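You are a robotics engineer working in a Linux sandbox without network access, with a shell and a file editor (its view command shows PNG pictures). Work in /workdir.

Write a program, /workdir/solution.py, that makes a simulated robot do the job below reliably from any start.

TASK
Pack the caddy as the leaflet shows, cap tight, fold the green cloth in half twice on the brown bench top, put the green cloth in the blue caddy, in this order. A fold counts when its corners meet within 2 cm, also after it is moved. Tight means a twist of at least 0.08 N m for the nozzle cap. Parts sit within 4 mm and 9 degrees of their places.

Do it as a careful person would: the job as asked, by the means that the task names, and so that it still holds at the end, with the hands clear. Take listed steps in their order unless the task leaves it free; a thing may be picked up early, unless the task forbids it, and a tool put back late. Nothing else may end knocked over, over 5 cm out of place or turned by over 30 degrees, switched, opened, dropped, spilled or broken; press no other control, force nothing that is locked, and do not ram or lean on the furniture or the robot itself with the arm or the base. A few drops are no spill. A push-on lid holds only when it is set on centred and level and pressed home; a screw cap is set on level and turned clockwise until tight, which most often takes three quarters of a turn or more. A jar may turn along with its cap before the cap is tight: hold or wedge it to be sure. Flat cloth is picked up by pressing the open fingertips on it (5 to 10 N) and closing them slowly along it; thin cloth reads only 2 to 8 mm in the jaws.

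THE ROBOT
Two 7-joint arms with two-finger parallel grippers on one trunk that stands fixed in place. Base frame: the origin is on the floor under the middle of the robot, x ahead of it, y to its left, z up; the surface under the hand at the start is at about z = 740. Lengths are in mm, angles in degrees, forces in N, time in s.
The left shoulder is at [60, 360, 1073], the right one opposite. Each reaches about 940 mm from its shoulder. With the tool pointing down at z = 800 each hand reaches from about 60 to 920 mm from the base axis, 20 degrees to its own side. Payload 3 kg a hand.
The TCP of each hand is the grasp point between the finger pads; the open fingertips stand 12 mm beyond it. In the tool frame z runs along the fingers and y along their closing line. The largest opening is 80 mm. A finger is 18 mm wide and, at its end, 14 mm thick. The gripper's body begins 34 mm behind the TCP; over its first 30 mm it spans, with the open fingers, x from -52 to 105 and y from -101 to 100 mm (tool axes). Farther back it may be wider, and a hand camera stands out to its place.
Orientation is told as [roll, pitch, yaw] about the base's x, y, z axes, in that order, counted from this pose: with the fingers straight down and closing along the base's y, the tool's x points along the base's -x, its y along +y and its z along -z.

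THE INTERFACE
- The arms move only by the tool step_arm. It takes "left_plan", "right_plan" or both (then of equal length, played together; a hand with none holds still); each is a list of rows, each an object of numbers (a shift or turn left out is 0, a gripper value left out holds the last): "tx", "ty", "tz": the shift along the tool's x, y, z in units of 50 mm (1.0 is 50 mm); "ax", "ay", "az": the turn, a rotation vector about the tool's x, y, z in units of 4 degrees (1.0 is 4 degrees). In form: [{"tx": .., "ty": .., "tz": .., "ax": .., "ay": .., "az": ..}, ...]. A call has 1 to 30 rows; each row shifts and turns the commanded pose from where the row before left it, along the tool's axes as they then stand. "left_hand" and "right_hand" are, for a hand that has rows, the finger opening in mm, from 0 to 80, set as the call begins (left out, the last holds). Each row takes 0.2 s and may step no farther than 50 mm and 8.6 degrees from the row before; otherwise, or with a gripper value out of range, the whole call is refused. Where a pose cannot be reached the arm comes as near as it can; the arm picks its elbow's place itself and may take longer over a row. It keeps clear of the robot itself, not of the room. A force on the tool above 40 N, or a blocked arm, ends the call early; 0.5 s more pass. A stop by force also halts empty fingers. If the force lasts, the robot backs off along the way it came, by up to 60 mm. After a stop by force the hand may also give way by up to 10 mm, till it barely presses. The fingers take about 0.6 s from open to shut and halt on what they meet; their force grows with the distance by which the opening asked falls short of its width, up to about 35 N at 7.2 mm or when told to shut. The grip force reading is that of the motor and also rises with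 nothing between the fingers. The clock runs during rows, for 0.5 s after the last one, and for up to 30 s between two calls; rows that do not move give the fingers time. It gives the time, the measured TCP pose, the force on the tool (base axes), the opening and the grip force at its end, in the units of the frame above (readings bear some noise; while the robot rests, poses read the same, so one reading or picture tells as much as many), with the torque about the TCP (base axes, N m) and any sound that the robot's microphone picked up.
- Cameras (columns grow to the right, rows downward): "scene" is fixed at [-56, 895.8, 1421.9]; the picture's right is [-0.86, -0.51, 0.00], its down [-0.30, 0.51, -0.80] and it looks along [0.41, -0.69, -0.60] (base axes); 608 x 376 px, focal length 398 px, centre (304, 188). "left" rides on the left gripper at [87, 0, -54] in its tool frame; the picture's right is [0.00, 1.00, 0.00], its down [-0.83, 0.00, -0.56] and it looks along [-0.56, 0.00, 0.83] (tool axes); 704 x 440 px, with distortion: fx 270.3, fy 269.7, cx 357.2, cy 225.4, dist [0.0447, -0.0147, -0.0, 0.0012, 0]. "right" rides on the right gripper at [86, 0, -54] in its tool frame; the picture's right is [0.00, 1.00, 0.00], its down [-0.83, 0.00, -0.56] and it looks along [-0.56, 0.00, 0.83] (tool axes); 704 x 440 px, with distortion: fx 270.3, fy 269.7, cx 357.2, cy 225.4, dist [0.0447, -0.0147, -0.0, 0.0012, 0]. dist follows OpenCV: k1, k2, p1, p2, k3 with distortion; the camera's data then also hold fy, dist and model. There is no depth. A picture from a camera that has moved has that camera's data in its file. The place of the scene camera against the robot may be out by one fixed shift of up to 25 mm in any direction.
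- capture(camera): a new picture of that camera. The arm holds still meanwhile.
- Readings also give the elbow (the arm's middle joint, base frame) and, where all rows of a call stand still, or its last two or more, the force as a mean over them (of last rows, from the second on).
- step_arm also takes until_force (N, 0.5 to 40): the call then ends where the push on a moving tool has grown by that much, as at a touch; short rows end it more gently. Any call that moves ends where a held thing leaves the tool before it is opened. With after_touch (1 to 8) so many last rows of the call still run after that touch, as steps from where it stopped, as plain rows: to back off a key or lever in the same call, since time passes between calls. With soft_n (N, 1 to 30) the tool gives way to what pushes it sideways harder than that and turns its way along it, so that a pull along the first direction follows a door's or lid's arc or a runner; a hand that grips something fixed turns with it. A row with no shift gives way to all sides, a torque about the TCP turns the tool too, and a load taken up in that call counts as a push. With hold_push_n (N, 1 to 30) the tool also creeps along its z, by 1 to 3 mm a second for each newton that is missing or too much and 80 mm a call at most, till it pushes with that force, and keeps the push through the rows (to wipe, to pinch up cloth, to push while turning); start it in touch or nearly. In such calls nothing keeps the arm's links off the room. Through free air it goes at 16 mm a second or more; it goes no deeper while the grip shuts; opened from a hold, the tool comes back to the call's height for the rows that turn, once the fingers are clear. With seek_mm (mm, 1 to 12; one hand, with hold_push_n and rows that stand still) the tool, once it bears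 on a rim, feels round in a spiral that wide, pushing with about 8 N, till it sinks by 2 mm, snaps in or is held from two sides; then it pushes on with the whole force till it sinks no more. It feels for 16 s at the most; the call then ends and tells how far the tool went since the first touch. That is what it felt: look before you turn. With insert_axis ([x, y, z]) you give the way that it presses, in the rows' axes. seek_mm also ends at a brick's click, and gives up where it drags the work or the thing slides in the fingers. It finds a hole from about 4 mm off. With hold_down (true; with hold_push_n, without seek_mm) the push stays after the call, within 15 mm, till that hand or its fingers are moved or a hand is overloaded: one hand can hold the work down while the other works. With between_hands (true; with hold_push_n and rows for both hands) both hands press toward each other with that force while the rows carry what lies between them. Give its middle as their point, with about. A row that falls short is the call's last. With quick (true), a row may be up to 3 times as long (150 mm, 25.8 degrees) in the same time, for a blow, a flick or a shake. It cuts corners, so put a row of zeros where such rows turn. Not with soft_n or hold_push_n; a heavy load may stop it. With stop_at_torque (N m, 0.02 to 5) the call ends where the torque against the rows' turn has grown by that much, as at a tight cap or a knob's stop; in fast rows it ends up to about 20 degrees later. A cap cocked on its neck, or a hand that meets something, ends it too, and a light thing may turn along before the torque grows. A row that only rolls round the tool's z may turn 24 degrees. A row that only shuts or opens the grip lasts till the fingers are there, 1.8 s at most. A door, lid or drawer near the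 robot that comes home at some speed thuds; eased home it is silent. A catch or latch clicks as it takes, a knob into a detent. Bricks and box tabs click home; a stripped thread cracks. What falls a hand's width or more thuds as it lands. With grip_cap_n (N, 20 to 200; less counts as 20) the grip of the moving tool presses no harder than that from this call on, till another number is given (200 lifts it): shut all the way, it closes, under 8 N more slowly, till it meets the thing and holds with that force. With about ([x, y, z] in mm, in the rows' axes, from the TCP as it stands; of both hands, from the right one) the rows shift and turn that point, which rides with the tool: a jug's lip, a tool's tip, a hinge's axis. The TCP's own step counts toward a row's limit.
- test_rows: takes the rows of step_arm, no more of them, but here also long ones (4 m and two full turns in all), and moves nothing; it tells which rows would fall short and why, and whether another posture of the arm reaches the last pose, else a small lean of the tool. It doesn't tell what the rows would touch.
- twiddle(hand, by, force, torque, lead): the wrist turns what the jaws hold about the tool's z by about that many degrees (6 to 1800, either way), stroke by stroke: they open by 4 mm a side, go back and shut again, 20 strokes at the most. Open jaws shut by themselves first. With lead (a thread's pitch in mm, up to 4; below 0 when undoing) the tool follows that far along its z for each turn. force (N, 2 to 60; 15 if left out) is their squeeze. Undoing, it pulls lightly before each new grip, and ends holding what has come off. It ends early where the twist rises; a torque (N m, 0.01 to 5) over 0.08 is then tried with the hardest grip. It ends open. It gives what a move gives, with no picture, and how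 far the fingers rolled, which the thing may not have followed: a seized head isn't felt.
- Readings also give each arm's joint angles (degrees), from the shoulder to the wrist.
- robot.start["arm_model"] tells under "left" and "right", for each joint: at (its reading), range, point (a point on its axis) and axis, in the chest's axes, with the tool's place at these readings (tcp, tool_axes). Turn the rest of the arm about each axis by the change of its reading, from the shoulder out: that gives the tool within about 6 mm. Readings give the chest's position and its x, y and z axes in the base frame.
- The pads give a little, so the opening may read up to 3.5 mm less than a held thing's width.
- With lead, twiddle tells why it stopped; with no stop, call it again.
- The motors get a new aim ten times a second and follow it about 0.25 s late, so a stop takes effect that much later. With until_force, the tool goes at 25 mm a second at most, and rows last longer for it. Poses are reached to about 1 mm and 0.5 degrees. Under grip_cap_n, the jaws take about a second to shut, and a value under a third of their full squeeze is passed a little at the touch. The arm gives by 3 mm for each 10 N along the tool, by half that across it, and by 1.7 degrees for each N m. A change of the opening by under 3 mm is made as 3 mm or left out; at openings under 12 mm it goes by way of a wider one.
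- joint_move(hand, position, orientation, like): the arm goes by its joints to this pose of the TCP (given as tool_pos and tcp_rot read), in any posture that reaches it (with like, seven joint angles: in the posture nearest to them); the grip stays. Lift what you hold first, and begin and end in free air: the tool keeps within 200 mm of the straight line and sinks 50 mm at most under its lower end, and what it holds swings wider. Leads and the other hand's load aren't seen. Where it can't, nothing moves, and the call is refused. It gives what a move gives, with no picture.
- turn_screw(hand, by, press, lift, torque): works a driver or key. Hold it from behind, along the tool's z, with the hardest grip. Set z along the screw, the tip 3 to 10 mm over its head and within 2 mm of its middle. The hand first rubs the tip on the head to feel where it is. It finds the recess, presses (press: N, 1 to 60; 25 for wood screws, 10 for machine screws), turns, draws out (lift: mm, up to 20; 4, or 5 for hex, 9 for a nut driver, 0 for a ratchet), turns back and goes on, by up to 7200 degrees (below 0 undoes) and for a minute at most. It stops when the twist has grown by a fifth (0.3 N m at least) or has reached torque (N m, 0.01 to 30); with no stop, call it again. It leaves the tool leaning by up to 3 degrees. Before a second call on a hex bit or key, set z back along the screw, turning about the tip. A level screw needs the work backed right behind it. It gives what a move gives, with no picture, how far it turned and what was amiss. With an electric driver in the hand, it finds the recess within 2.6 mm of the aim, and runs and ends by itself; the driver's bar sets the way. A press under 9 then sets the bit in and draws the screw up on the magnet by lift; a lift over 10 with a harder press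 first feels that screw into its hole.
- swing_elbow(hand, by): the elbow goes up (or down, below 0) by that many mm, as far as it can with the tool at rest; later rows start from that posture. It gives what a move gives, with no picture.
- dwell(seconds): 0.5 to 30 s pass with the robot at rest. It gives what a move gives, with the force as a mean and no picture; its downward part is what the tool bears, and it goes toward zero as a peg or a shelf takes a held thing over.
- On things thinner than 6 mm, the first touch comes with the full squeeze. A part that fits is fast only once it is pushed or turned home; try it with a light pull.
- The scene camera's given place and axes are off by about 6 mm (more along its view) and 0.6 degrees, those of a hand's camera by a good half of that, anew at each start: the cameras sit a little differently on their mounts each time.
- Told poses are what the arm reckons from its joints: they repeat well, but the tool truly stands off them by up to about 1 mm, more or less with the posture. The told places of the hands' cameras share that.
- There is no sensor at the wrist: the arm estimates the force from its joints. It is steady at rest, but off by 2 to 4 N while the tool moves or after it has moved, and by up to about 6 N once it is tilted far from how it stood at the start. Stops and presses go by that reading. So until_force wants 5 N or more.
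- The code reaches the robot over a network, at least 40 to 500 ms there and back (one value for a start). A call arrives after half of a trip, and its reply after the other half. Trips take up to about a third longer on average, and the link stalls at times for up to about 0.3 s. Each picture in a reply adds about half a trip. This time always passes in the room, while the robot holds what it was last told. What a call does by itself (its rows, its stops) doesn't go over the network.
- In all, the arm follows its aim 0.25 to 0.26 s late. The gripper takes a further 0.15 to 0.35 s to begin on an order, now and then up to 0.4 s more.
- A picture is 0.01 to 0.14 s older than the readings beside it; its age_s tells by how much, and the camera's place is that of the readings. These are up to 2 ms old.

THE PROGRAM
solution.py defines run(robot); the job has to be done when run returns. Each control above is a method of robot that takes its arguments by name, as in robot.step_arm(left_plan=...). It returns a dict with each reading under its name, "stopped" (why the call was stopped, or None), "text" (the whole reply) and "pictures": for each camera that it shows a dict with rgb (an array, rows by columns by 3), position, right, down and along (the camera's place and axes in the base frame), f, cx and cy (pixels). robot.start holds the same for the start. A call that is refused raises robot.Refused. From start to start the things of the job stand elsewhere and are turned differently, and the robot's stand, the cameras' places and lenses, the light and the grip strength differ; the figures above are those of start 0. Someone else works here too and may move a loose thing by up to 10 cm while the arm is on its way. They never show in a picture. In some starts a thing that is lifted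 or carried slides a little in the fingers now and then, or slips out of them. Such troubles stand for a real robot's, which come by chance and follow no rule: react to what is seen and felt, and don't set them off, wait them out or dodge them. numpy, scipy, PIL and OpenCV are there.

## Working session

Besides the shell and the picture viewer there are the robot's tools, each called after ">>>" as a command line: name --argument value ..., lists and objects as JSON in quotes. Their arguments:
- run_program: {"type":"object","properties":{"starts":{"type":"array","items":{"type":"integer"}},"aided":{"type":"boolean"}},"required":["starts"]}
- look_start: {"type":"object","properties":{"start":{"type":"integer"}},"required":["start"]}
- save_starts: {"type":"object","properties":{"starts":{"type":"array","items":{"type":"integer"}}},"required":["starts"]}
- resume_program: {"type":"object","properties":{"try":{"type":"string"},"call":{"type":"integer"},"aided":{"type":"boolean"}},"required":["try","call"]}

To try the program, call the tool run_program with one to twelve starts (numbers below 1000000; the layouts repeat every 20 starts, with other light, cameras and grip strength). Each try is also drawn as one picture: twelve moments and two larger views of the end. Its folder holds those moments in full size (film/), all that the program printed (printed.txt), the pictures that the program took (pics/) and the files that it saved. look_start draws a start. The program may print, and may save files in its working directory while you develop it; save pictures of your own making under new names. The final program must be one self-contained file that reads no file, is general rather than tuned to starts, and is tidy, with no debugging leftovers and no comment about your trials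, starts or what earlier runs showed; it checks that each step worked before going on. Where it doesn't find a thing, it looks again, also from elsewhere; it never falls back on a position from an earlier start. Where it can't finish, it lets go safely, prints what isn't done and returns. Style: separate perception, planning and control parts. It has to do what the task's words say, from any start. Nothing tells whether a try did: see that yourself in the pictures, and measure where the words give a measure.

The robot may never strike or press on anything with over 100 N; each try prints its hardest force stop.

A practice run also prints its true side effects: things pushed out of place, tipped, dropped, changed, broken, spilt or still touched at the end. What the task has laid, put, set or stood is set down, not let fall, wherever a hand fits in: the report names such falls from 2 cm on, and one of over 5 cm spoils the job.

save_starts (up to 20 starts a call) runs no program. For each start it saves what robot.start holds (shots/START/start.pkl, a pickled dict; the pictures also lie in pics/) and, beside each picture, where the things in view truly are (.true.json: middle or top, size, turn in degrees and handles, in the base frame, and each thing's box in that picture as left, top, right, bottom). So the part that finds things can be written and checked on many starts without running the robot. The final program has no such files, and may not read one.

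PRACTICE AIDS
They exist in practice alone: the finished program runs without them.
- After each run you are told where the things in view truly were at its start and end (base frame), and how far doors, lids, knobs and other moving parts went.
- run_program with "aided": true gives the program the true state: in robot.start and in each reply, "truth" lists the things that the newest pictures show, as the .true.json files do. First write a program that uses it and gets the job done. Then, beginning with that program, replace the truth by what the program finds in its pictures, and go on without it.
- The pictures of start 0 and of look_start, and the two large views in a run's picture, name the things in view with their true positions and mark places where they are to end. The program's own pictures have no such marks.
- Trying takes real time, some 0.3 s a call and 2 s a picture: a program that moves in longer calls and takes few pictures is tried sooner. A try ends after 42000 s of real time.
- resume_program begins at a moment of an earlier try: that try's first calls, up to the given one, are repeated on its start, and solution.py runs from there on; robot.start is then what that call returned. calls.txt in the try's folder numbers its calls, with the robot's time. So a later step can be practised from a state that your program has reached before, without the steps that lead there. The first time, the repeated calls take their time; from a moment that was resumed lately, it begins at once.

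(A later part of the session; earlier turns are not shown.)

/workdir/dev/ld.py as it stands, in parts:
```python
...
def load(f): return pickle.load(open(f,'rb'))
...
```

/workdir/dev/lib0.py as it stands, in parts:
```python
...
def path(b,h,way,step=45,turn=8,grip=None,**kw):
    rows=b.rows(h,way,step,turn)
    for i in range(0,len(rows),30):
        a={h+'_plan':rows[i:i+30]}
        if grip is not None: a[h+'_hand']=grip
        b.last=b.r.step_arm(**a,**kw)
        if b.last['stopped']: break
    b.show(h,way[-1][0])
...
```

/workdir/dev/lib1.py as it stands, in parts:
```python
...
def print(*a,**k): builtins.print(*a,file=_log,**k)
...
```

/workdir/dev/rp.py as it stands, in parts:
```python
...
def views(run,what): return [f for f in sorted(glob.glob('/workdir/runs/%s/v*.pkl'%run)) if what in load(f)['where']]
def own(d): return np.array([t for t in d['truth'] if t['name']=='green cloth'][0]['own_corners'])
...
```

View /workdir/dev/v.png

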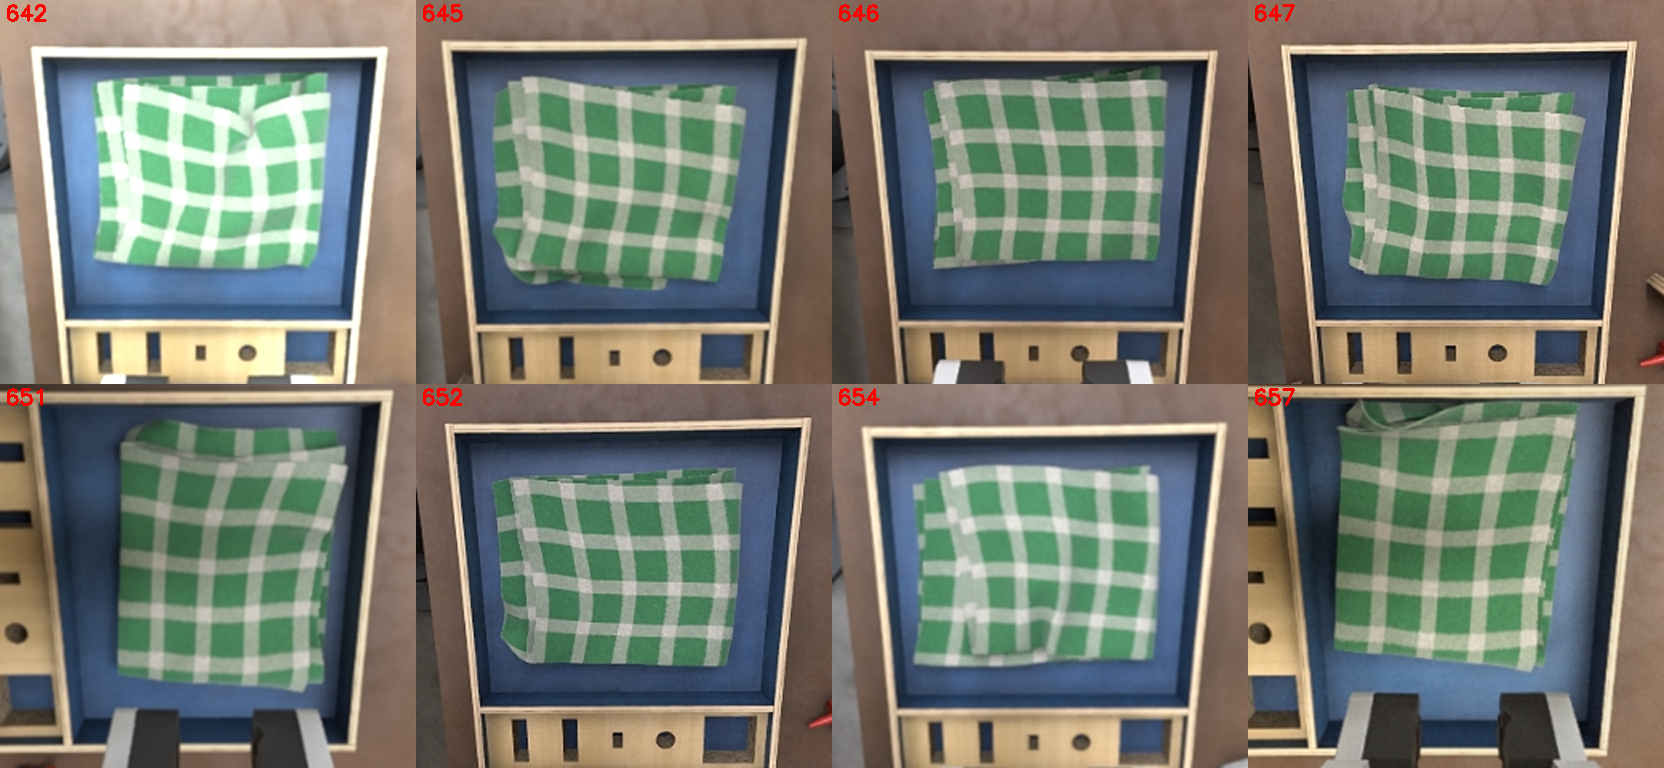

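```bash
cd /workdir; cat > dev/t26.py <<'E'
exec(open('/workdir/dev/rp.py').read())
for run in sorted(sum((glob.glob('/workdir/runs/%s_*'%a) for a in sys.argv[1:]),[])):
  out=[]
  fs=views(os.path.basename(run),'stowed')
  if not fs: continue
  pre=[f for f in views(os.path.basename(run),'find_cloth') if 'stowed' not in load(f)['where']]
  pre=[f for f in pre if np.ptp(own(load(f)),axis=0).max()<60]
  for f,sg in ((pre[0],1),(fs[-1],-1)):
    d=load(f); t=[t for t in d['truth'] if t['name']=='green cloth'][0]; c=np.array(t['corners']); o=np.array(t['own_corners']); o=o[np.argsort(o[:,2])]
    i=np.argsort(sg*c[:,0]); cr=c[i[:2]]; cr=cr[np.argsort(sg*cr[:,1])]; hm=c[i[2:]]; hm=hm[np.argsort(sg*hm[:,1])]; z0=o[0,2]
    out.append('botK %3.0f(%2.0f) E %3.0f(%2.0f) top%2.0f mid%3.0f d %-14s z %-10s'%(sg*(o[0,0]-cr[0,0]),cr[0,2]-z0,sg*(hm[1,0]-cr[1,0]),cr[1,2]-z0,t['top_z']-z0,sg*(o[0,0]-t['centre'][0]),(sg*(o[1:,0]-o[0,0])).astype(int),(o[1:,2]-z0).astype(int)))
  print(run[-3:],' | '.join(out),'L1 %.0f'%(o[0,0]-d['scene']['caddy'][0][0]))
E
OMP_NUM_THREADS=1 python3 dev/t26.py 050 052
```

```text
621 botK 173( 2) E 183( 6) top32 mid 78 d [ 7 23 14]     z [1 6 6]    | botK 180(16) E 189(11) top22 mid 87 d [ 2 16  1]     z [1 6 6]    L1 -88
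623 botK 188(13) E 193(11) top24 mid 77 d [ 4  6 -5]     z [2 3 5]    | botK 197( 1) E 190(19) top25 mid 95 d [ -1   0 -15]  z [2 4 6]    L1 -97
624 botK 193( 0) E 198(18) top20 mid 94 d [ 6  3 -9]     z [2 3 8]    | botK 192(22) E 203(14) top38 mid112 d [  1 -12 -24]  z [1 3 8]    L1 -116
625 botK 188(11) E 198(10) top27 mid 92 d [ 6 12  4]     z [2 3 5]    | botK 200( 0) E 185(17) top27 mid107 d [ -9  -8 -21]  z [2 3 7]    L1 -109
626 botK 172( 6) E 180( 6) top27 mid 75 d [20  7 16]     z [1 1 5]    | botK 183(16) E 190(16) top27 mid 85 d [ 2 13  7]     z [2 3 5]    L1 -84
627 botK 189(11) E 193(21) top29 mid 88 d [ 5 12  2]     z [2 3 9]    | botK 194(18) E 209(10) top26 mid110 d [-15 -17 -30]  z [2 4 5]    L1 -111
629 botK 187( 8) E 186(24) top24 mid 72 d [7 9 5]        z [2 3 5]    | botK 197( 3) E 193(18) top23 mid 98 d [ -2  -4 -15]  z [1 3 7]    L1 -100
630 botK 177(20) E 182( 6) top28 mid 83 d [ 6 14 16]     z [1 3 3]    | botK 190(11) E 193(13) top25 mid 92 d [1 4 5]        z [2 3 5]    L1 -92
632 botK 187( 8) E 195( 9) top28 mid 98 d [ 6  5 -3]     z [ 2  3 11] | botK 195( 0) E 201(16) top21 mid108 d [ -5  -9 -17]  z [2 4 8]    L1 -107
634 botK 179(14) E 191(16) top27 mid 76 d [11 17 12]     z [0 4 8]    | botK 194( 3) E 194( 9) top32 mid 93 d [ 4  6 -3]     z [1 4 7]    L1 -94
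635 botK 175( 4) E 185(15) top23 mid 80 d [ 6 17 12]     z [1 2 4]    | botK 184(16) E 192(10) top23 mid 92 d [0 8 5]        z [2 3 5]    L1 -92
642 botK 187( 6) E 199( 8) top27 mid 83 d [  7 -10   6]  z [ 2  5 10] | botK 188(16) E 193(13) top38 mid 97 d [  1  -4 -27]  z [2 7 9]    L1 -95
645 botK 193( 3) E 199(15) top20 mid 90 d [  4 -11 -16]  z [2 3 5]    | botK  48(16) E 175(17) top32 mid-40 d [144 120 131]  z [ 0  7 10] L1 37
646 botK 188( 7) E 189(25) top25 mid 89 d [7 1 2]        z [2 3 5]    | botK 194( 1) E 199(18) top24 mid103 d [  1  -9 -13]  z [2 3 5]    L1 -99
647 botK 185(15) E 194(15) top27 mid 74 d [  6  -7 -29]  z [2 3 7]    | botK 186(16) E 176(19) top28 mid 92 d [ -1 -25 -13]  z [ 6 17 28] L1 -93
651 botK 187( 5) E 198(20) top21 mid 85 d [  7 -26  -3]  z [ 2  5 12] | botK 188( 7) E 184(17) top24 mid 89 d [  8 -17  -3]  z [ 0  9 10] L1 -103
652 botK 190( 3) E 197(19) top23 mid 87 d [ 7 -3 -4]     z [ 2  3 16] | botK 194( 1) E 191(11) top29 mid102 d [-14   0 -18]  z [1 2 6]    L1 -108
654 botK 186( 2) E 199(20) top21 mid101 d [ 7 -2 -6]     z [2 3 5]    | botK 198( 0) E 211(14) top23 mid107 d [ -9 -23 -30]  z [2 3 5]    L1 -107
657 botK 190( 5) E 199(18) top21 mid 83 d [  7  -8 -19]  z [ 2  3 11] | botK 192( 9) E 166(17) top41 mid 89 d [-5  2 -9]     z [ 8  8 15] L1 -122
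```

```bash
cd /workdir && wc -l src/*.py && cat mk.sh && cat src/g_folding.py
```

```text
   102 src/a_geometry.py
   236 src/b_models.py
   430 src/c_perception.py
   122 src/c_sight.py
   349 src/d_planning.py
   208 src/d_two_hands.py
   142 src/e_control.py
   298 src/f_packing.py
   300 src/g_folding.py
    14 src/z_run.py
  2201 total
#!/bin/bash
# mk.sh [dev files...]: build solution.py
cd /workdir; (cat src/[a-z]_*.py; for f in "$@"; do cat dev/$f.py; done) > solution.py; python3 -m py_compile solution.py

# ======================================================================================
# The job: the cloth
# ======================================================================================

CALIBRATION = (((-60, 200, 330), -60, (0, 30, 0)), ((100, 130, 330), -90, (30, 30, 0)))
KNOWN_POSE = (0.3, 0.3, 0.3, 0.02, 0.02, 0.05)
LANDING = {"right": vec(26, 7, 0), "left": vec(18, 7, 0)}  # a released hem falls forward and to the left by so much
WEAKEST_CLAMP = {"right": 0.55, "left": 1.05}  # what four layers read more than two, at the least

Stage = namedtuple("Stage", "end lengths overhang plan presses nudges")
FOLDING = Stage(-1, (403, 407), 29, ClothPlanner.second_fold, [(abs(x + 30) / 8, Pose(X * x)) for x in (-30, -70, 10)],
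                [(abs(x + 100) / 4, Pose(X * x)) for x in (-100, -70, -30)])
PACKET_PRESSES = [(abs(x) / 3 + abs(y) / 6, Pose((x, y, 0), turn(UP, 90))) for x in (0, -20) for y in (0, 30, -30)]
STOWING = Stage(1, (208, 201), 33, ClothPlanner.stowing, PACKET_PRESSES, PACKET_PRESSES)


class Folder:
    """Folds the cloth in half twice on the bench, and lays it in the caddy.

    The first fold is made by the middle line. Folded cloth cannot be pinched from above: it is slid
    a little over the bench's edge, and both hands clamp it there.
    """

    def __init__(self, body, scene):
        self.body, self.scene, self.bench = body, scene, None
        self.centre, self.ahead, self.folds, self.carried = None, X, 0, False
        self.edge_places, self.shunned, self.shoves, self.farther, self.two_layers = {}, [], 0, 0, 2.6

    def planner(self):
        states = {hand: (self.body.joints(hand), self.body.aim[hand]) for hand in HANDS}
        return ClothPlanner(self.body.arms, states, self.scene, self.bench)

    def prepare(self):
        """Finds how the left camera sits, and the bench's edges."""
        body, scene, caddy = self.body, self.scene, self.scene.poses["caddy"]
        body.park("right")
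        body.grip(["left"], 80, rest=0)
        views = [body.look_from("left", caddy.p + eye, yaw, caddy.p + target) for eye, yaw, target in CALIBRATION]
        mount, seen, quality = calibrate(views, caddy, scene.bodies("caddy", "leaflet"), KNOWN_POSE)
        if quality < 0.45:
            self.find_caddy()
            raise Trouble("the caddy is not where it was")
        body.mounts["left"] = mount
        spot = caddy.p + (-20, 440, 0)
        self.bench = TopView([body.look_from("left", spot + UP * 450, -90, spot)], BENCH).bench(seen)
        self.centre = flat(caddy.p) + (70, 390, 0)

    def find_caddy(self):
        """Looks whether the caddy still stands where it did, and follows it if not."""
        body, scene = self.body, self.scene
        spot = scene.poses["caddy"] @ COMPARTMENT
        view = body.look_from("right", spot + (-60, 0, 380), 0, spot)
        body.park("right")
        seen, quality = scene.refit("caddy", view)
        if quality < 0.5:
            seen, quality = find_caddy(view)
        if quality < 0.5:
            raise Trouble("the caddy is not to be seen")
        scene.shift_caddy(seen)

    def find_cloth(self):
        """Looks from above, and from elsewhere till the whole cloth is in the picture."""
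        hand, other = HANDS if self.carried else reversed(HANDS)
        self.body.park(other)
        height, spot = (470, 400, 330)[self.folds], self.centre + UP * BENCH - X * 60 * (self.folds > 0)
        for yaw, rise in ((0 if self.carried else -90, 0), (-90, 60), (0, 60), (-45, 100)):
            view = self.body.look_from(hand, spot - direction(yaw) * 35 + UP * min(height + rise, 520), yaw, spot)
            top = TopView([view], BENCH + 2 + self.folds)
            with contextlib.suppress(Trouble):
                outline, cut = top.cloth_outline(self.bench)
                cloth = Cloth(top, outline, self.ahead, self.bench)
                spot = cloth.centre + UP * BENCH
                if cut.sum() < 12:
                    self.centre, self.ahead = cloth.centre, cloth.ahead
                    return cloth
        raise Trouble("the cloth is not to be seen as a whole")

    def confirm(self, cloth, hand, place, slack=4):
        """Just before the hand meets the cloth at a place: it must lie as it did. Folded, it stands up more."""
        top = TopView([self.body.look(hand)], BENCH + 2 + self.folds)
        if not top.agrees(cloth.top, place, slack * (1 + self.folds)):
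            raise Trouble("the cloth is not where it was")

    def begin(self, duets, what):
        """Takes both hands to the start of the best duet that the arms enter, and gives its ways."""
        for k, duet in enumerate(duets[:6]):
            try:
                for hand in reversed(HANDS):
                    self.body.enter(hand, duet.routes[hand] if k == 0 else duet.routes[hand]._replace(by_rows=False))
                return {hand: route.way for hand, route in duet.routes.items()}
            except Trouble:
                self.body.park("right")
        raise Trouble(f"the arms find no way to {what}")

    def play(self, ways, first, last=None, **options):
        self.body.move({hand: way[first:last] for hand, way in ways.items()}, **options)

    def touch_down(self, hand):
        if not self.body.go(hand, self.body.aim[hand].at_height(BENCH + 6), length=1.5, until_force=5):
            raise Trouble("the fingers did not meet the bench")

    def empty_hands(self):
        return [hand for hand in HANDS if self.body.opening(hand) < 1]

    def check_hold(self):
        if self.empty_hands():
            raise Slipped("the cloth is not in both hands")

    def shove(self, cloth, swing, goal, presses):
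        """Presses the open fingers on the cloth and slides it."""
        body, shoves = self.body, self.planner().shoves(cloth, swing, goal, presses)
        self.shoves += 1
        if not shoves:
            raise Trouble("the arms find no way to slide the cloth")
        hand = shoves[0].hand
        shoves = [shove for shove in shoves if shove.hand == hand]
        body.park("left" if hand == "right" else "right")
        shove = shoves[body.enter_any(hand, [shove.route for shove in shoves])]
        way = shove.route.way
        body.go(hand, way[1], opening=78, length=35)
        self.confirm(cloth, hand, way[2].p)
        body.go(hand, way[2], length=25)
        self.touch_down(hand)
        press = body.aim[hand]
        self.centre, self.ahead = shove.after.p, shove.after.R[:, 0]
        body.go(hand, press, press, *(pose.at_height(press.p[2]) for pose in way[3:-1]), length=14, hold_push_n=6)
        body.withdraw(hand, aloft(body.aim[hand]))

    def fold_sheet(self, cloth):
        body, duets = self.body, self.planner().first_fold(cloth)
        if (not duets or duets[0].cost > 70) and self.shoves < 2:
            goal = vec(max(self.bench.near + 235, 480), self.scene.poses["caddy"].p[1] + 355, 0)
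            toward = turn(UP, heading(goal - cloth.centre) - heading(cloth.ahead))
            return self.shove(cloth, 0, goal, [(abs(x - 60) / 8, Pose(R=toward) @ Pose(X * x)) for x in (60, 0, 110)])
        ways = self.begin(duets, "fold the cloth")
        self.play(ways, 1, 2, opening=50, length=35)
        self.confirm(cloth, "left", ways["left"][2].p)
        self.play(ways, 2, 3, length=25)
        hands = HANDS
        for _ in range(3):
            for hand in hands:
                self.touch_down(hand)
            body.grip(hands, 0, rest=3, hold_push_n=8)
            hands = self.empty_hands()
            if not hands:
                break
            body.move({hand: [body.aim[hand] + UP * 12] for hand in hands})
            body.grip(hands, 60, rest=1)
        else:
            raise Trouble("the fingers did not pinch the cloth")
        self.play(ways, 3, 5, length=30, rest=2)
        self.check_hold()
        self.play(ways, 5, 9, length=20)
        body.grip(HANDS, 60, rest=1)
        self.play(ways, 9)
        self.ahead, self.centre = X, flat(sum(way[8].p for way in ways.values()) / 2) - Y * STRIP[1] / 2

    def untried(self, ends, distance):
        return all(abs(np.mean(ends) - y) > distance for y in self.shunned)

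    def clamp_overhang(self, cloth, stage):
        """Clamps an end of the cloth with both hands and gives their ways; or, if it isn't ready, slides it there."""
        planner, end = self.planner(), stage.end
        if cloth.overhang > 12:
            cloth.unroll(end, stage.lengths)
        right, left = (cloth.corners[end, -end * SIDE[hand]] for hand in HANDS)
        x = self.bench.near - stage.overhang - self.farther - 0.8 * (9 - slant_at("right", self.bench))
        misses, slack = x - vec(right[0], left[0]), 1 + np.clip(self.shoves - 1, 0, 3) / 4
        if abs(misses.mean()) < 4 * slack and np.abs(misses).max() < 7 * slack:
            duets = stage.plan(planner, [(right[1], left[1])]) if self.untried((right[1], left[1]), 8) else []
            if duets and (duets[0].cost < self.edge_places.get(end, duets[0]).cost + 15 or self.shoves > 2):
                return self.clamp(cloth, duets)
        if end not in self.edge_places:
            duets = stage.plan(planner, [ends for ends in planner.edge_places() if self.untried(ends, 18)], roughly=True)
            if not duets:
                raise Trouble("the arms find no place to take the cloth at the edge")
            self.edge_places[end] = duets[0]
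        swing = wrap(heading(X * -end) - heading(cloth.ahead))
        goal = vec(x, np.mean(self.edge_places[end].label), 0) + turn(UP, swing) @ (cloth.centre - cloth.middle_of(end))
        self.shove(cloth, swing, goal, stage.presses if norm(goal - cloth.centre) > 40 else stage.nudges)

    def clamp(self, cloth, duets):
        body, ways = self.body, self.begin(duets, "take the cloth at the edge")
        self.play(ways, 1, 2, opening=80, length=30)
        self.confirm(cloth, "right", ways["right"][3].p + X * 100, slack=11)
        try:
            self.play(ways, 2, 3, length=16)
            self.play(ways, 3, 4, length=20)
            body.grip(HANDS, 0, rest=3)
            self.check_layers()
        except Trouble as trouble:
            if not isinstance(trouble, Slipped):
                self.shunned.append(np.mean(duets[0].label))
                self.edge_places.clear()
            body.grip(HANDS, 80)
            body.move({hand: [way[2].at_height(body.aim[hand].p[2]), way[1]] for hand, way in ways.items()}, length=20)
            self.shoves = 1
            raise
        return ways

    def check_layers(self):
        thin = [hand for hand in HANDS if self.body.opening(hand) < self.two_layers + WEAKEST_CLAMP[hand]]
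        if self.empty_hands() or (thin and self.folds == 2 and self.farther < 10):
            self.farther = min(self.farther + 6, 12)
            raise Slipped("the fingers did not close on all layers of the cloth's end")

    def far_corners(self):
        """The strip's far corners, seen from the hands that hold its other end above it."""
        body = self.body
        fingers = [(finger_shape(round(body.opening(hand))), body.pose(hand)) for hand in HANDS]
        views = [body.look(hand).among([other]) for hand, other in zip(HANDS, reversed(fingers))]
        outline, cut = TopView(views, BENCH + 3).cloth_outline(self.bench)
        outline = outline[~cut & (outline[:, 0] > max(pose.p[0] for _, pose in fingers) + 15)]
        if len(outline) < 100:
            raise Trouble("the cloth's far end is not to be seen")
        return {hand: corner(outline, X, Y * SIDE[hand]) for hand in HANDS}

    def fold_strip(self, cloth):
        body, ways = self.body, self.clamp_overhang(cloth, FOLDING)
        if not ways:
            return
        self.two_layers = np.clip(np.mean([body.opening(hand) for hand in HANDS]), 2.3, 2.7)
        hems = {hand: way[3].p[0] - cloth.corners[-1, SIDE[hand]][0] for hand, way in ways.items()}
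        inset, span = np.diff([cloth.corners[-1, -1][1]] + [ways[hand][9].p[1] for hand in HANDS])
        self.play(ways, 4, 9, length=22)
        self.check_hold()
        landing, onward = {hand: way[9] for hand, way in ways.items()}, X
        for steps in ([(45, 45)], [(25, 25), (0, 25)]):
            with contextlib.suppress(Trouble):
                far = self.far_corners()
                skew = heading(far["left"] - far["right"]) - 90
                onward = direction(np.clip(skew, -8, 8))
                if norm(flat(far["right"] - landing["right"].p)) < 110:
                    frame = Pose(far["right"], turn(UP, heading(onward)))
                    landing = {hand: frame @ Pose(vec(-hems[hand], inset + span * (hand == "left"), 0) - LANDING[hand],
                                                  way[9].R) for hand, way in ways.items()}
            body.move({hand: [(pose + onward * -short).at_height(BENCH + height) for short, height in steps]
                       for hand, pose in landing.items()}, length=18, rest=1)
        body.grip(HANDS, 18, rest=1)
        body.move({hand: wipe_off(body.aim[hand], onward) for hand in HANDS}, length=12)
        self.ahead, self.centre = onward, flat(sum(pose.p for pose in landing.values()) / 2) - onward * 60

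    def stow(self, cloth):
        if not self.shoves:
            self.find_caddy()
        body, ways = self.body, self.clamp_overhang(cloth, STOWING)
        if not ways:
            return
        self.play(ways, 4, 9, length=24, rest=2)
        self.check_hold()
        self.play(ways, 9, 14, length=20, rest=1)
        body.grip(HANDS, 18, rest=1)
        self.centre, self.carried = flat(self.scene.poses["caddy"] @ COMPARTMENT), True
        self.play(ways, 14, length=12)

    def stowed(self):
        cloth = self.find_cloth()
        places = self.scene.poses["caddy"].inverse() @ list(cloth.corners.values()) - COMPARTMENT
        return cloth.measures(PACKET) and (np.abs(places[:, :2]) < (140, 127)).all()

    def step(self):
        """Looks how the cloth lies, and does the next thing that is needed."""
        if not self.bench:
            self.prepare()
        cloth = self.find_cloth()
        folds = [k for k, size in enumerate((SHEET, STRIP, PACKET)) if cloth.measures(size)]
        if not folds:
            raise Trouble("the cloth does not lie flat")
        if folds[0] != self.folds:
            self.folds, self.shunned, self.shoves, self.farther = folds[0], [], 0, 0
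        (self.fold_sheet, self.fold_strip, self.stow)[self.folds](cloth)

    def recover(self):
        """Lets go of the cloth just above the bench, and takes the hands into free air."""
        body = self.body
        holding = [hand for hand in HANDS if 1 < body.opening(hand) < 8 and body.aim[hand].p[2] > BENCH + 70]
        with contextlib.suppress(Trouble):
            if holding:
                body.move({hand: [body.aim[hand].at_height(BENCH + 70)] for hand in holding}, length=5, until_force=8)
        body.grip(HANDS, 60)
        for hand in HANDS:
            body.withdraw(hand, aloft(body.aim[hand]))

    def run(self):
        """True once the cloth shows folded twice in the caddy."""
        troubles = 0
        for _ in range(25):
            try:
                if self.carried:
                    return self.stowed()
                self.step()
            except Trouble as trouble:
                print("Cloth:", trouble)
                troubles += 1
                with contextlib.suppress(Trouble):
                    self.recover()
                if troubles > 6:
                    break
        return False
```

```bash
cd /workdir && cat src/d_two_hands.py
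```

```text
SIDE = {"right": -1, "left": 1}
INSETS = (22, 14, 29)
CLAMP_LEAN = 70
FOLD_LEANS = {"right": (45, 57), "left": (45, 34, 25, 15)}
STOW_LEANS = {"right": (30, 24, 18), "left": (45, 50)}
TIPS = (60, 45, 30)
ARMS_APART = 135.0
GENTLE_REACH = 385.0  # nearer to its shoulder than this, an arm cannot press gently

Duet = namedtuple("Duet", "cost routes label")
Figure = namedtuple("Figure", "label options")
Shove = namedtuple("Shove", "cost hand route after")
Option = namedtuple("Option", "cost way")


def neighbours(bench):
    """Points round the room that things on the next bench may take up."""
    x, y, z = np.mgrid[70:600:14, 33:300:14, 0:150:14].reshape(3, -1)
    top = np.where(x < 260, 70, 140)
    shell = (z == top) | ((z < top) & ((y == 33) | (x == 70))) | ((z > 70) & (x == 266))
    return np.c_[x + bench.near, y + bench.left, z + BENCH][shell]


def hem_up(hand, lean):
    """Tool axes for holding an edge that runs along y from its end, with the wrist leaning outward."""
    return tool_axes(90 * SIDE[hand], -lean)


def lift_and_lay(pinch, end, swing):
    """From a pinch on the sheet's middle line: up till both halves hang, turned by the swing, and down toward +y."""
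    half, R = SHEET[1] / 2 + 2, turn(UP, swing) @ pinch.R
    laying = ((-half - 20, half + 22, 0), (20 - half, half - 8, 0), (10 - half / 2, half / 2 + 8, 4), (-27, 47, 8),
              (0, 25, 8), (0, 55, 8), (5, 135, 0))
    return ([aloft(pinch), pinch + UP * 80, pinch, pinch.at_height(BENCH + half + 25)]
            + [Pose(end + (0, y, BENCH + z), turn(X, -lean) @ R) for y, z, lean in laying])


def slant_at(hand, bench):
    """How far the wrist may stand toward the robot at the near edge: the nearer the edge, the less."""
    return 9 if hand == "left" else np.interp(bench.near, (245, 295, 345), (4, 7.5, 9))


def to_overhang(hand, bench, y, height):
    """Sideways onto cloth that hangs over the near edge, one finger above it and one below."""
    side, slant = SIDE[hand], slant_at(hand, bench)
    tool = Pose((bench.near - 36 + 2 * slant, y, BENCH + height),
                turn(UP, side * slant) @ turn(X, -side * CLAMP_LEAN) @ tool_axes(0))
    above = tool + (0, side * 66, 95)
    return [aloft(above), above, tool + Y * side * 62, tool]


def peel(hand, clamp, lean, steps):
    """From the clamp, steps (ahead, up, share of the turn that brings the hem up, share of a yaw that eases it).

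    As the hands come upright they draw a little together, so that the hem is not stretched.
    """
    ease, inward = 30 * (hand == "right"), -SIDE[hand] * (CLAMP_LEAN - lean) / 12
    return [Pose(clamp.p + (x, inward * share, z), turn(UP, ease * yaw) @ blend(clamp.R, hem_up(hand, lean), share))
            for x, z, share, yaw in steps]


def wipe_off(tool, onward):
    """With the fingers a little open: lays the hem over, and goes up."""
    return [Pose(tool.p + onward * ahead + UP * up, turn(np.cross(UP, onward), -tip) @ tool.R)
            for ahead, up, tip in ((12, 10, 5), (42, 16, 10), (46, 40, 10), (0, 135, 0))]


def fold_over(hand, clamp, lean, pull):
    """The strip's near end in an arc to its far end; at first the whole strip is drawn nearer by the pull."""
    steps = ((0, 82, 0, 0), (35, 88, 0.3, 0.7), (95, 110, 1, 1), (175, 160, 1, 0.8), (240, 80, 1, 0.3), (340, 18, 1, 0))
    way = [pose + X * -pull for pose in peel(hand, clamp, lean, steps)]
    return way + wipe_off(way[-1], X)[1::2]


def carry_over(hand, clamp, lean, tip, place):
    """The packet lifted till it hangs, and laid toward the robot in a place whose y = 0 stands for that of the base.

    Bending makes the layers slide. While the crease comes down, the hem is tipped over, which bends them back.
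    """
    way = peel(hand, clamp, 45, ((0, 82, 0, 0), (35, 90, 0.3, 0.7), (100, 130, 1, 1), (160, 245, 1, 0.8)))
    y = peel(hand, clamp, lean, [(0, 0, 1, 0)])[0].p[1]
    steps = ((94, 262, 1), (106, 212, 1), (104, 177, 1), (48, 121, 0.75), (-24, 66, 0.2), (-60, 36, 0))
    way += [place @ Pose(vec(x, y, z) - vec(0.4, 0, 0.2) * tip * share, turn(Y, -tip * share) @ hem_up(hand, lean))
            for x, z, share in steps]
    return way + wipe_off(way[-1], place.R @ -X)


def shove_way(press, swing, goal, inside):
    """Fingers pressed on the cloth turn it by the swing, if need be farther inside the bench, and draw it to a goal."""
    stop = Pose(goal + X * np.clip(press.p[0] - goal[0], 0, inside)).at_height(press.p[2]).p
    overshoot = np.clip(swing / 30, -3, 3)
    way = [Pose(press.p + (stop - press.p) * share, turn(UP, (swing + overshoot) * share) @ press.R)
           for share in np.arange(1, 7) / 6]
    end = Pose(goal, turn(UP, swing) @ press.R).at_height(press.p[2])
    return [aloft(press), press + UP * 80, press + UP * 8, *way, end, aloft(end)]


class ClothPlanner:
    """Finds ways for one arm, or for both together, to work on the cloth."""

    def __init__(self, arms, states, scene, bench):
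        self.arms, self.states, self.bench, self.caddy = arms, states, bench, scene.poses["caddy"]
        self.obstacles = Obstacles(scene.clouds() + [neighbours(bench)], self.caddy)

    def routes(self, hand, options, opening):
        """For each option, the routes in which the hand and the arm keep off the obstacles."""
        found = self.arms[hand].routes([option.way for option in options], *self.states[hand])
        for option, routes in zip(options, found):
            poses = (pose for a, b in zip(option.way[1:], option.way[2:]) for pose in a.steps_to(b, 60, 30)) if routes else ()
            cost = option.cost + crowding(self.obstacles.least_gap(hand_shape(opening), poses))
            yield [route._replace(cost=route.cost + cost) for route in routes
                   if cost < np.inf and self.obstacles.arm_gap(route.bones) > 0]

    def duets(self, figures, opening):
        """The best pairs of routes, each from the options of one figure, in which the arms keep apart."""
        routes = {hand: self.routes(hand, [option for figure in figures for option in figure.options[hand]], opening)
                  for hand in HANDS}
        pairs, shape = [], hand_shape(opening)
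        for figure in figures:
            rights, lefts = (by_cost(route for _ in figure.options[hand] for route in next(routes[hand]))[:24]
                             for hand in HANDS)
            for right, left in itertools.product(rights, lefts):
                gap = norm(right.bones[:, :, None] - left.bones[:, None], axis=3).min()
                if gap > ARMS_APART:
                    cost = right.cost + left.cost + max(190 - gap, 0) / 2
                    pairs.append(Duet(cost, {"right": right, "left": left}, figure.label))

        @functools.lru_cache(None)
        def hands_apart(*ways):
            return min(shape.distance(a.inverse() @ b @ shape.points).min() for a, b in zip(*ways))

        duets = (duet._replace(cost=duet.cost + crowding(hands_apart(*(tuple(r.way) for r in duet.routes.values())) - 4))
                 for duet in by_cost(pairs))
        return by_cost(itertools.islice((duet for duet in duets if duet.cost < np.inf), 120))

    def first_fold(self, cloth):
        """Both hands pinch the sheet's long middle line; it ends along x, to the left of the free edges."""
        along, figures = unit(cloth.middle_of(1) - cloth.middle_of(-1)), []
        pinches = {hand: cloth.middle_of(SIDE[hand]) - along * SIDE[hand] * 20 + UP * (BENCH + 25) for hand in HANDS}
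        span, swing = norm(pinches["left"] - pinches["right"]), -heading(along)
        x = max(self.bench.near + 210, 480)
        for dx, dy in ((20 * (x < 500), 0), (0, 0), (20, 35)):
            crease = vec(x + dx, self.caddy.p[1] + 355 + dy, 0)
            figures.append(Figure(None, {hand: [
                Option(abs(tilt) / 8, lift_and_lay(Pose(pinches[hand], tool_axes(yaw - swing, tilt)),
                                                   crease + X * SIDE[hand] * span / 2, swing))
                for yaw in (0, 180) for tilt in (0, -15, 15, -28, 28)] for hand in HANDS}))
        return self.duets(figures, 50)

    def second_fold(self, ends, roughly=False):
        """For each pair of y at which the strip's near corners may lie."""
        figures = []
        for pair, pull in itertools.product(ends, (0, 35, 70)[:1 + 2 * (self.bench.near > 320)]):
            figures.append(Figure(pair, {hand: [
                Option(cost + abs(lean - 45) / 5 + pull / 40, way + fold_over(hand, way[-1], lean, pull))
                for cost, way in self.clamps(hand, y, 7, roughly) for lean in FOLD_LEANS[hand]]
                for hand, y in zip(HANDS, pair)}))
        return self.duets(figures, 18)

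    def stowing(self, ends, roughly=False):
        """For each pair of y at which the packet's near corners may lie."""
        figures = []
        for pair, shift in itertools.product(ends, (10, 5, 0, 15)[:1 if roughly else 4]):
            place = self.caddy @ Pose(COMPARTMENT + Y * (shift - np.mean(pair)))
            figures.append(Figure(pair, {hand: [
                Option(cost + k + shift / 6 + (TIPS[0] - tip) / 1.5, way + carry_over(hand, way[-1], lean, tip, place))
                for cost, way in self.clamps(hand, y, 9, roughly) for k, lean in enumerate(STOW_LEANS[hand])
                for tip in TIPS]
                for hand, y in zip(HANDS, pair)}))
        return self.duets(figures, 18)

    def clamps(self, hand, y, height, roughly):
        """Ways onto the overhang from its end at this y. Rough planning leaves the other insets to spare."""
        return [Option(abs(inset - INSETS[0]) / 1.2, to_overhang(hand, self.bench, y - SIDE[hand] * inset, height))
                for inset in INSETS[:1 if roughly else None]]

    def edge_places(self):
        """Pairs of y between which the folded cloth could hang over the near edge."""
        return [(left - PACKET[1] - 6, left) for left in np.arange(self.caddy.p[1] + 390, self.bench.left - 40, 10)]

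    def shoves(self, cloth, swing, goal, presses):
        """Routes, best first, in which one hand turns the cloth by the swing and takes its centre to the goal.

        presses: where the fingers may press, as (cost, pose) from the cloth's centre with x ahead.
        Where no arm can do it all at once, the routes do a part of it.
        """
        frame, inside = Pose(cloth.centre, turn(UP, heading(cloth.ahead))), 55 * (abs(swing) > 30)
        swings, found = [swing] + [swing - 360 * np.sign(swing)] * int(abs(swing) > 150), []
        beside = vec(max(frame.p[0], goal[0] + inside), goal[1], 0)
        parts = [(1, goal, 0), (1, beside, 20), (0.5, (frame.p + goal + X * inside) / 2, 35), (1, frame.p, 25),
                 (1, beside - Y * 70, 30), (0.5, frame.p, 45)]
        for share, end, penalty in [part for part in parts if inside or part[1] is goal or norm(part[1] - frame.p) > 40]:
            for (hand, arm), angle in itertools.product(self.arms.items(), np.multiply(swings, share)):
                after, options = Pose(end, turn(UP, angle) @ frame.R), []
                for (cost, spot), flip, tilt in itertools.product(presses, (0, 180), (0, -18, 18, -27, 27)):
                    press = frame @ spot @ Pose(UP * (BENCH + 16 + abs(tilt) / 9), tool_axes(flip, tilt))
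                    way = shove_way(press, angle, after @ spot.p, inside)
                    places = np.array([pose.p for pose in way])
                    if (norm(flat(places - arm.shoulder), axis=1).min() > GENTLE_REACH
                            and places[:, 0].min() > self.bench.near + 45):
                        options.append(Option(cost + penalty + abs(tilt) / 3, way))
                found += [Shove(route.cost, hand, route, after)
                          for routes in self.routes(hand, options, 78) for route in routes]
            if any(shove.cost < 28 for shove in found):
                break
        return by_cost(found)
```

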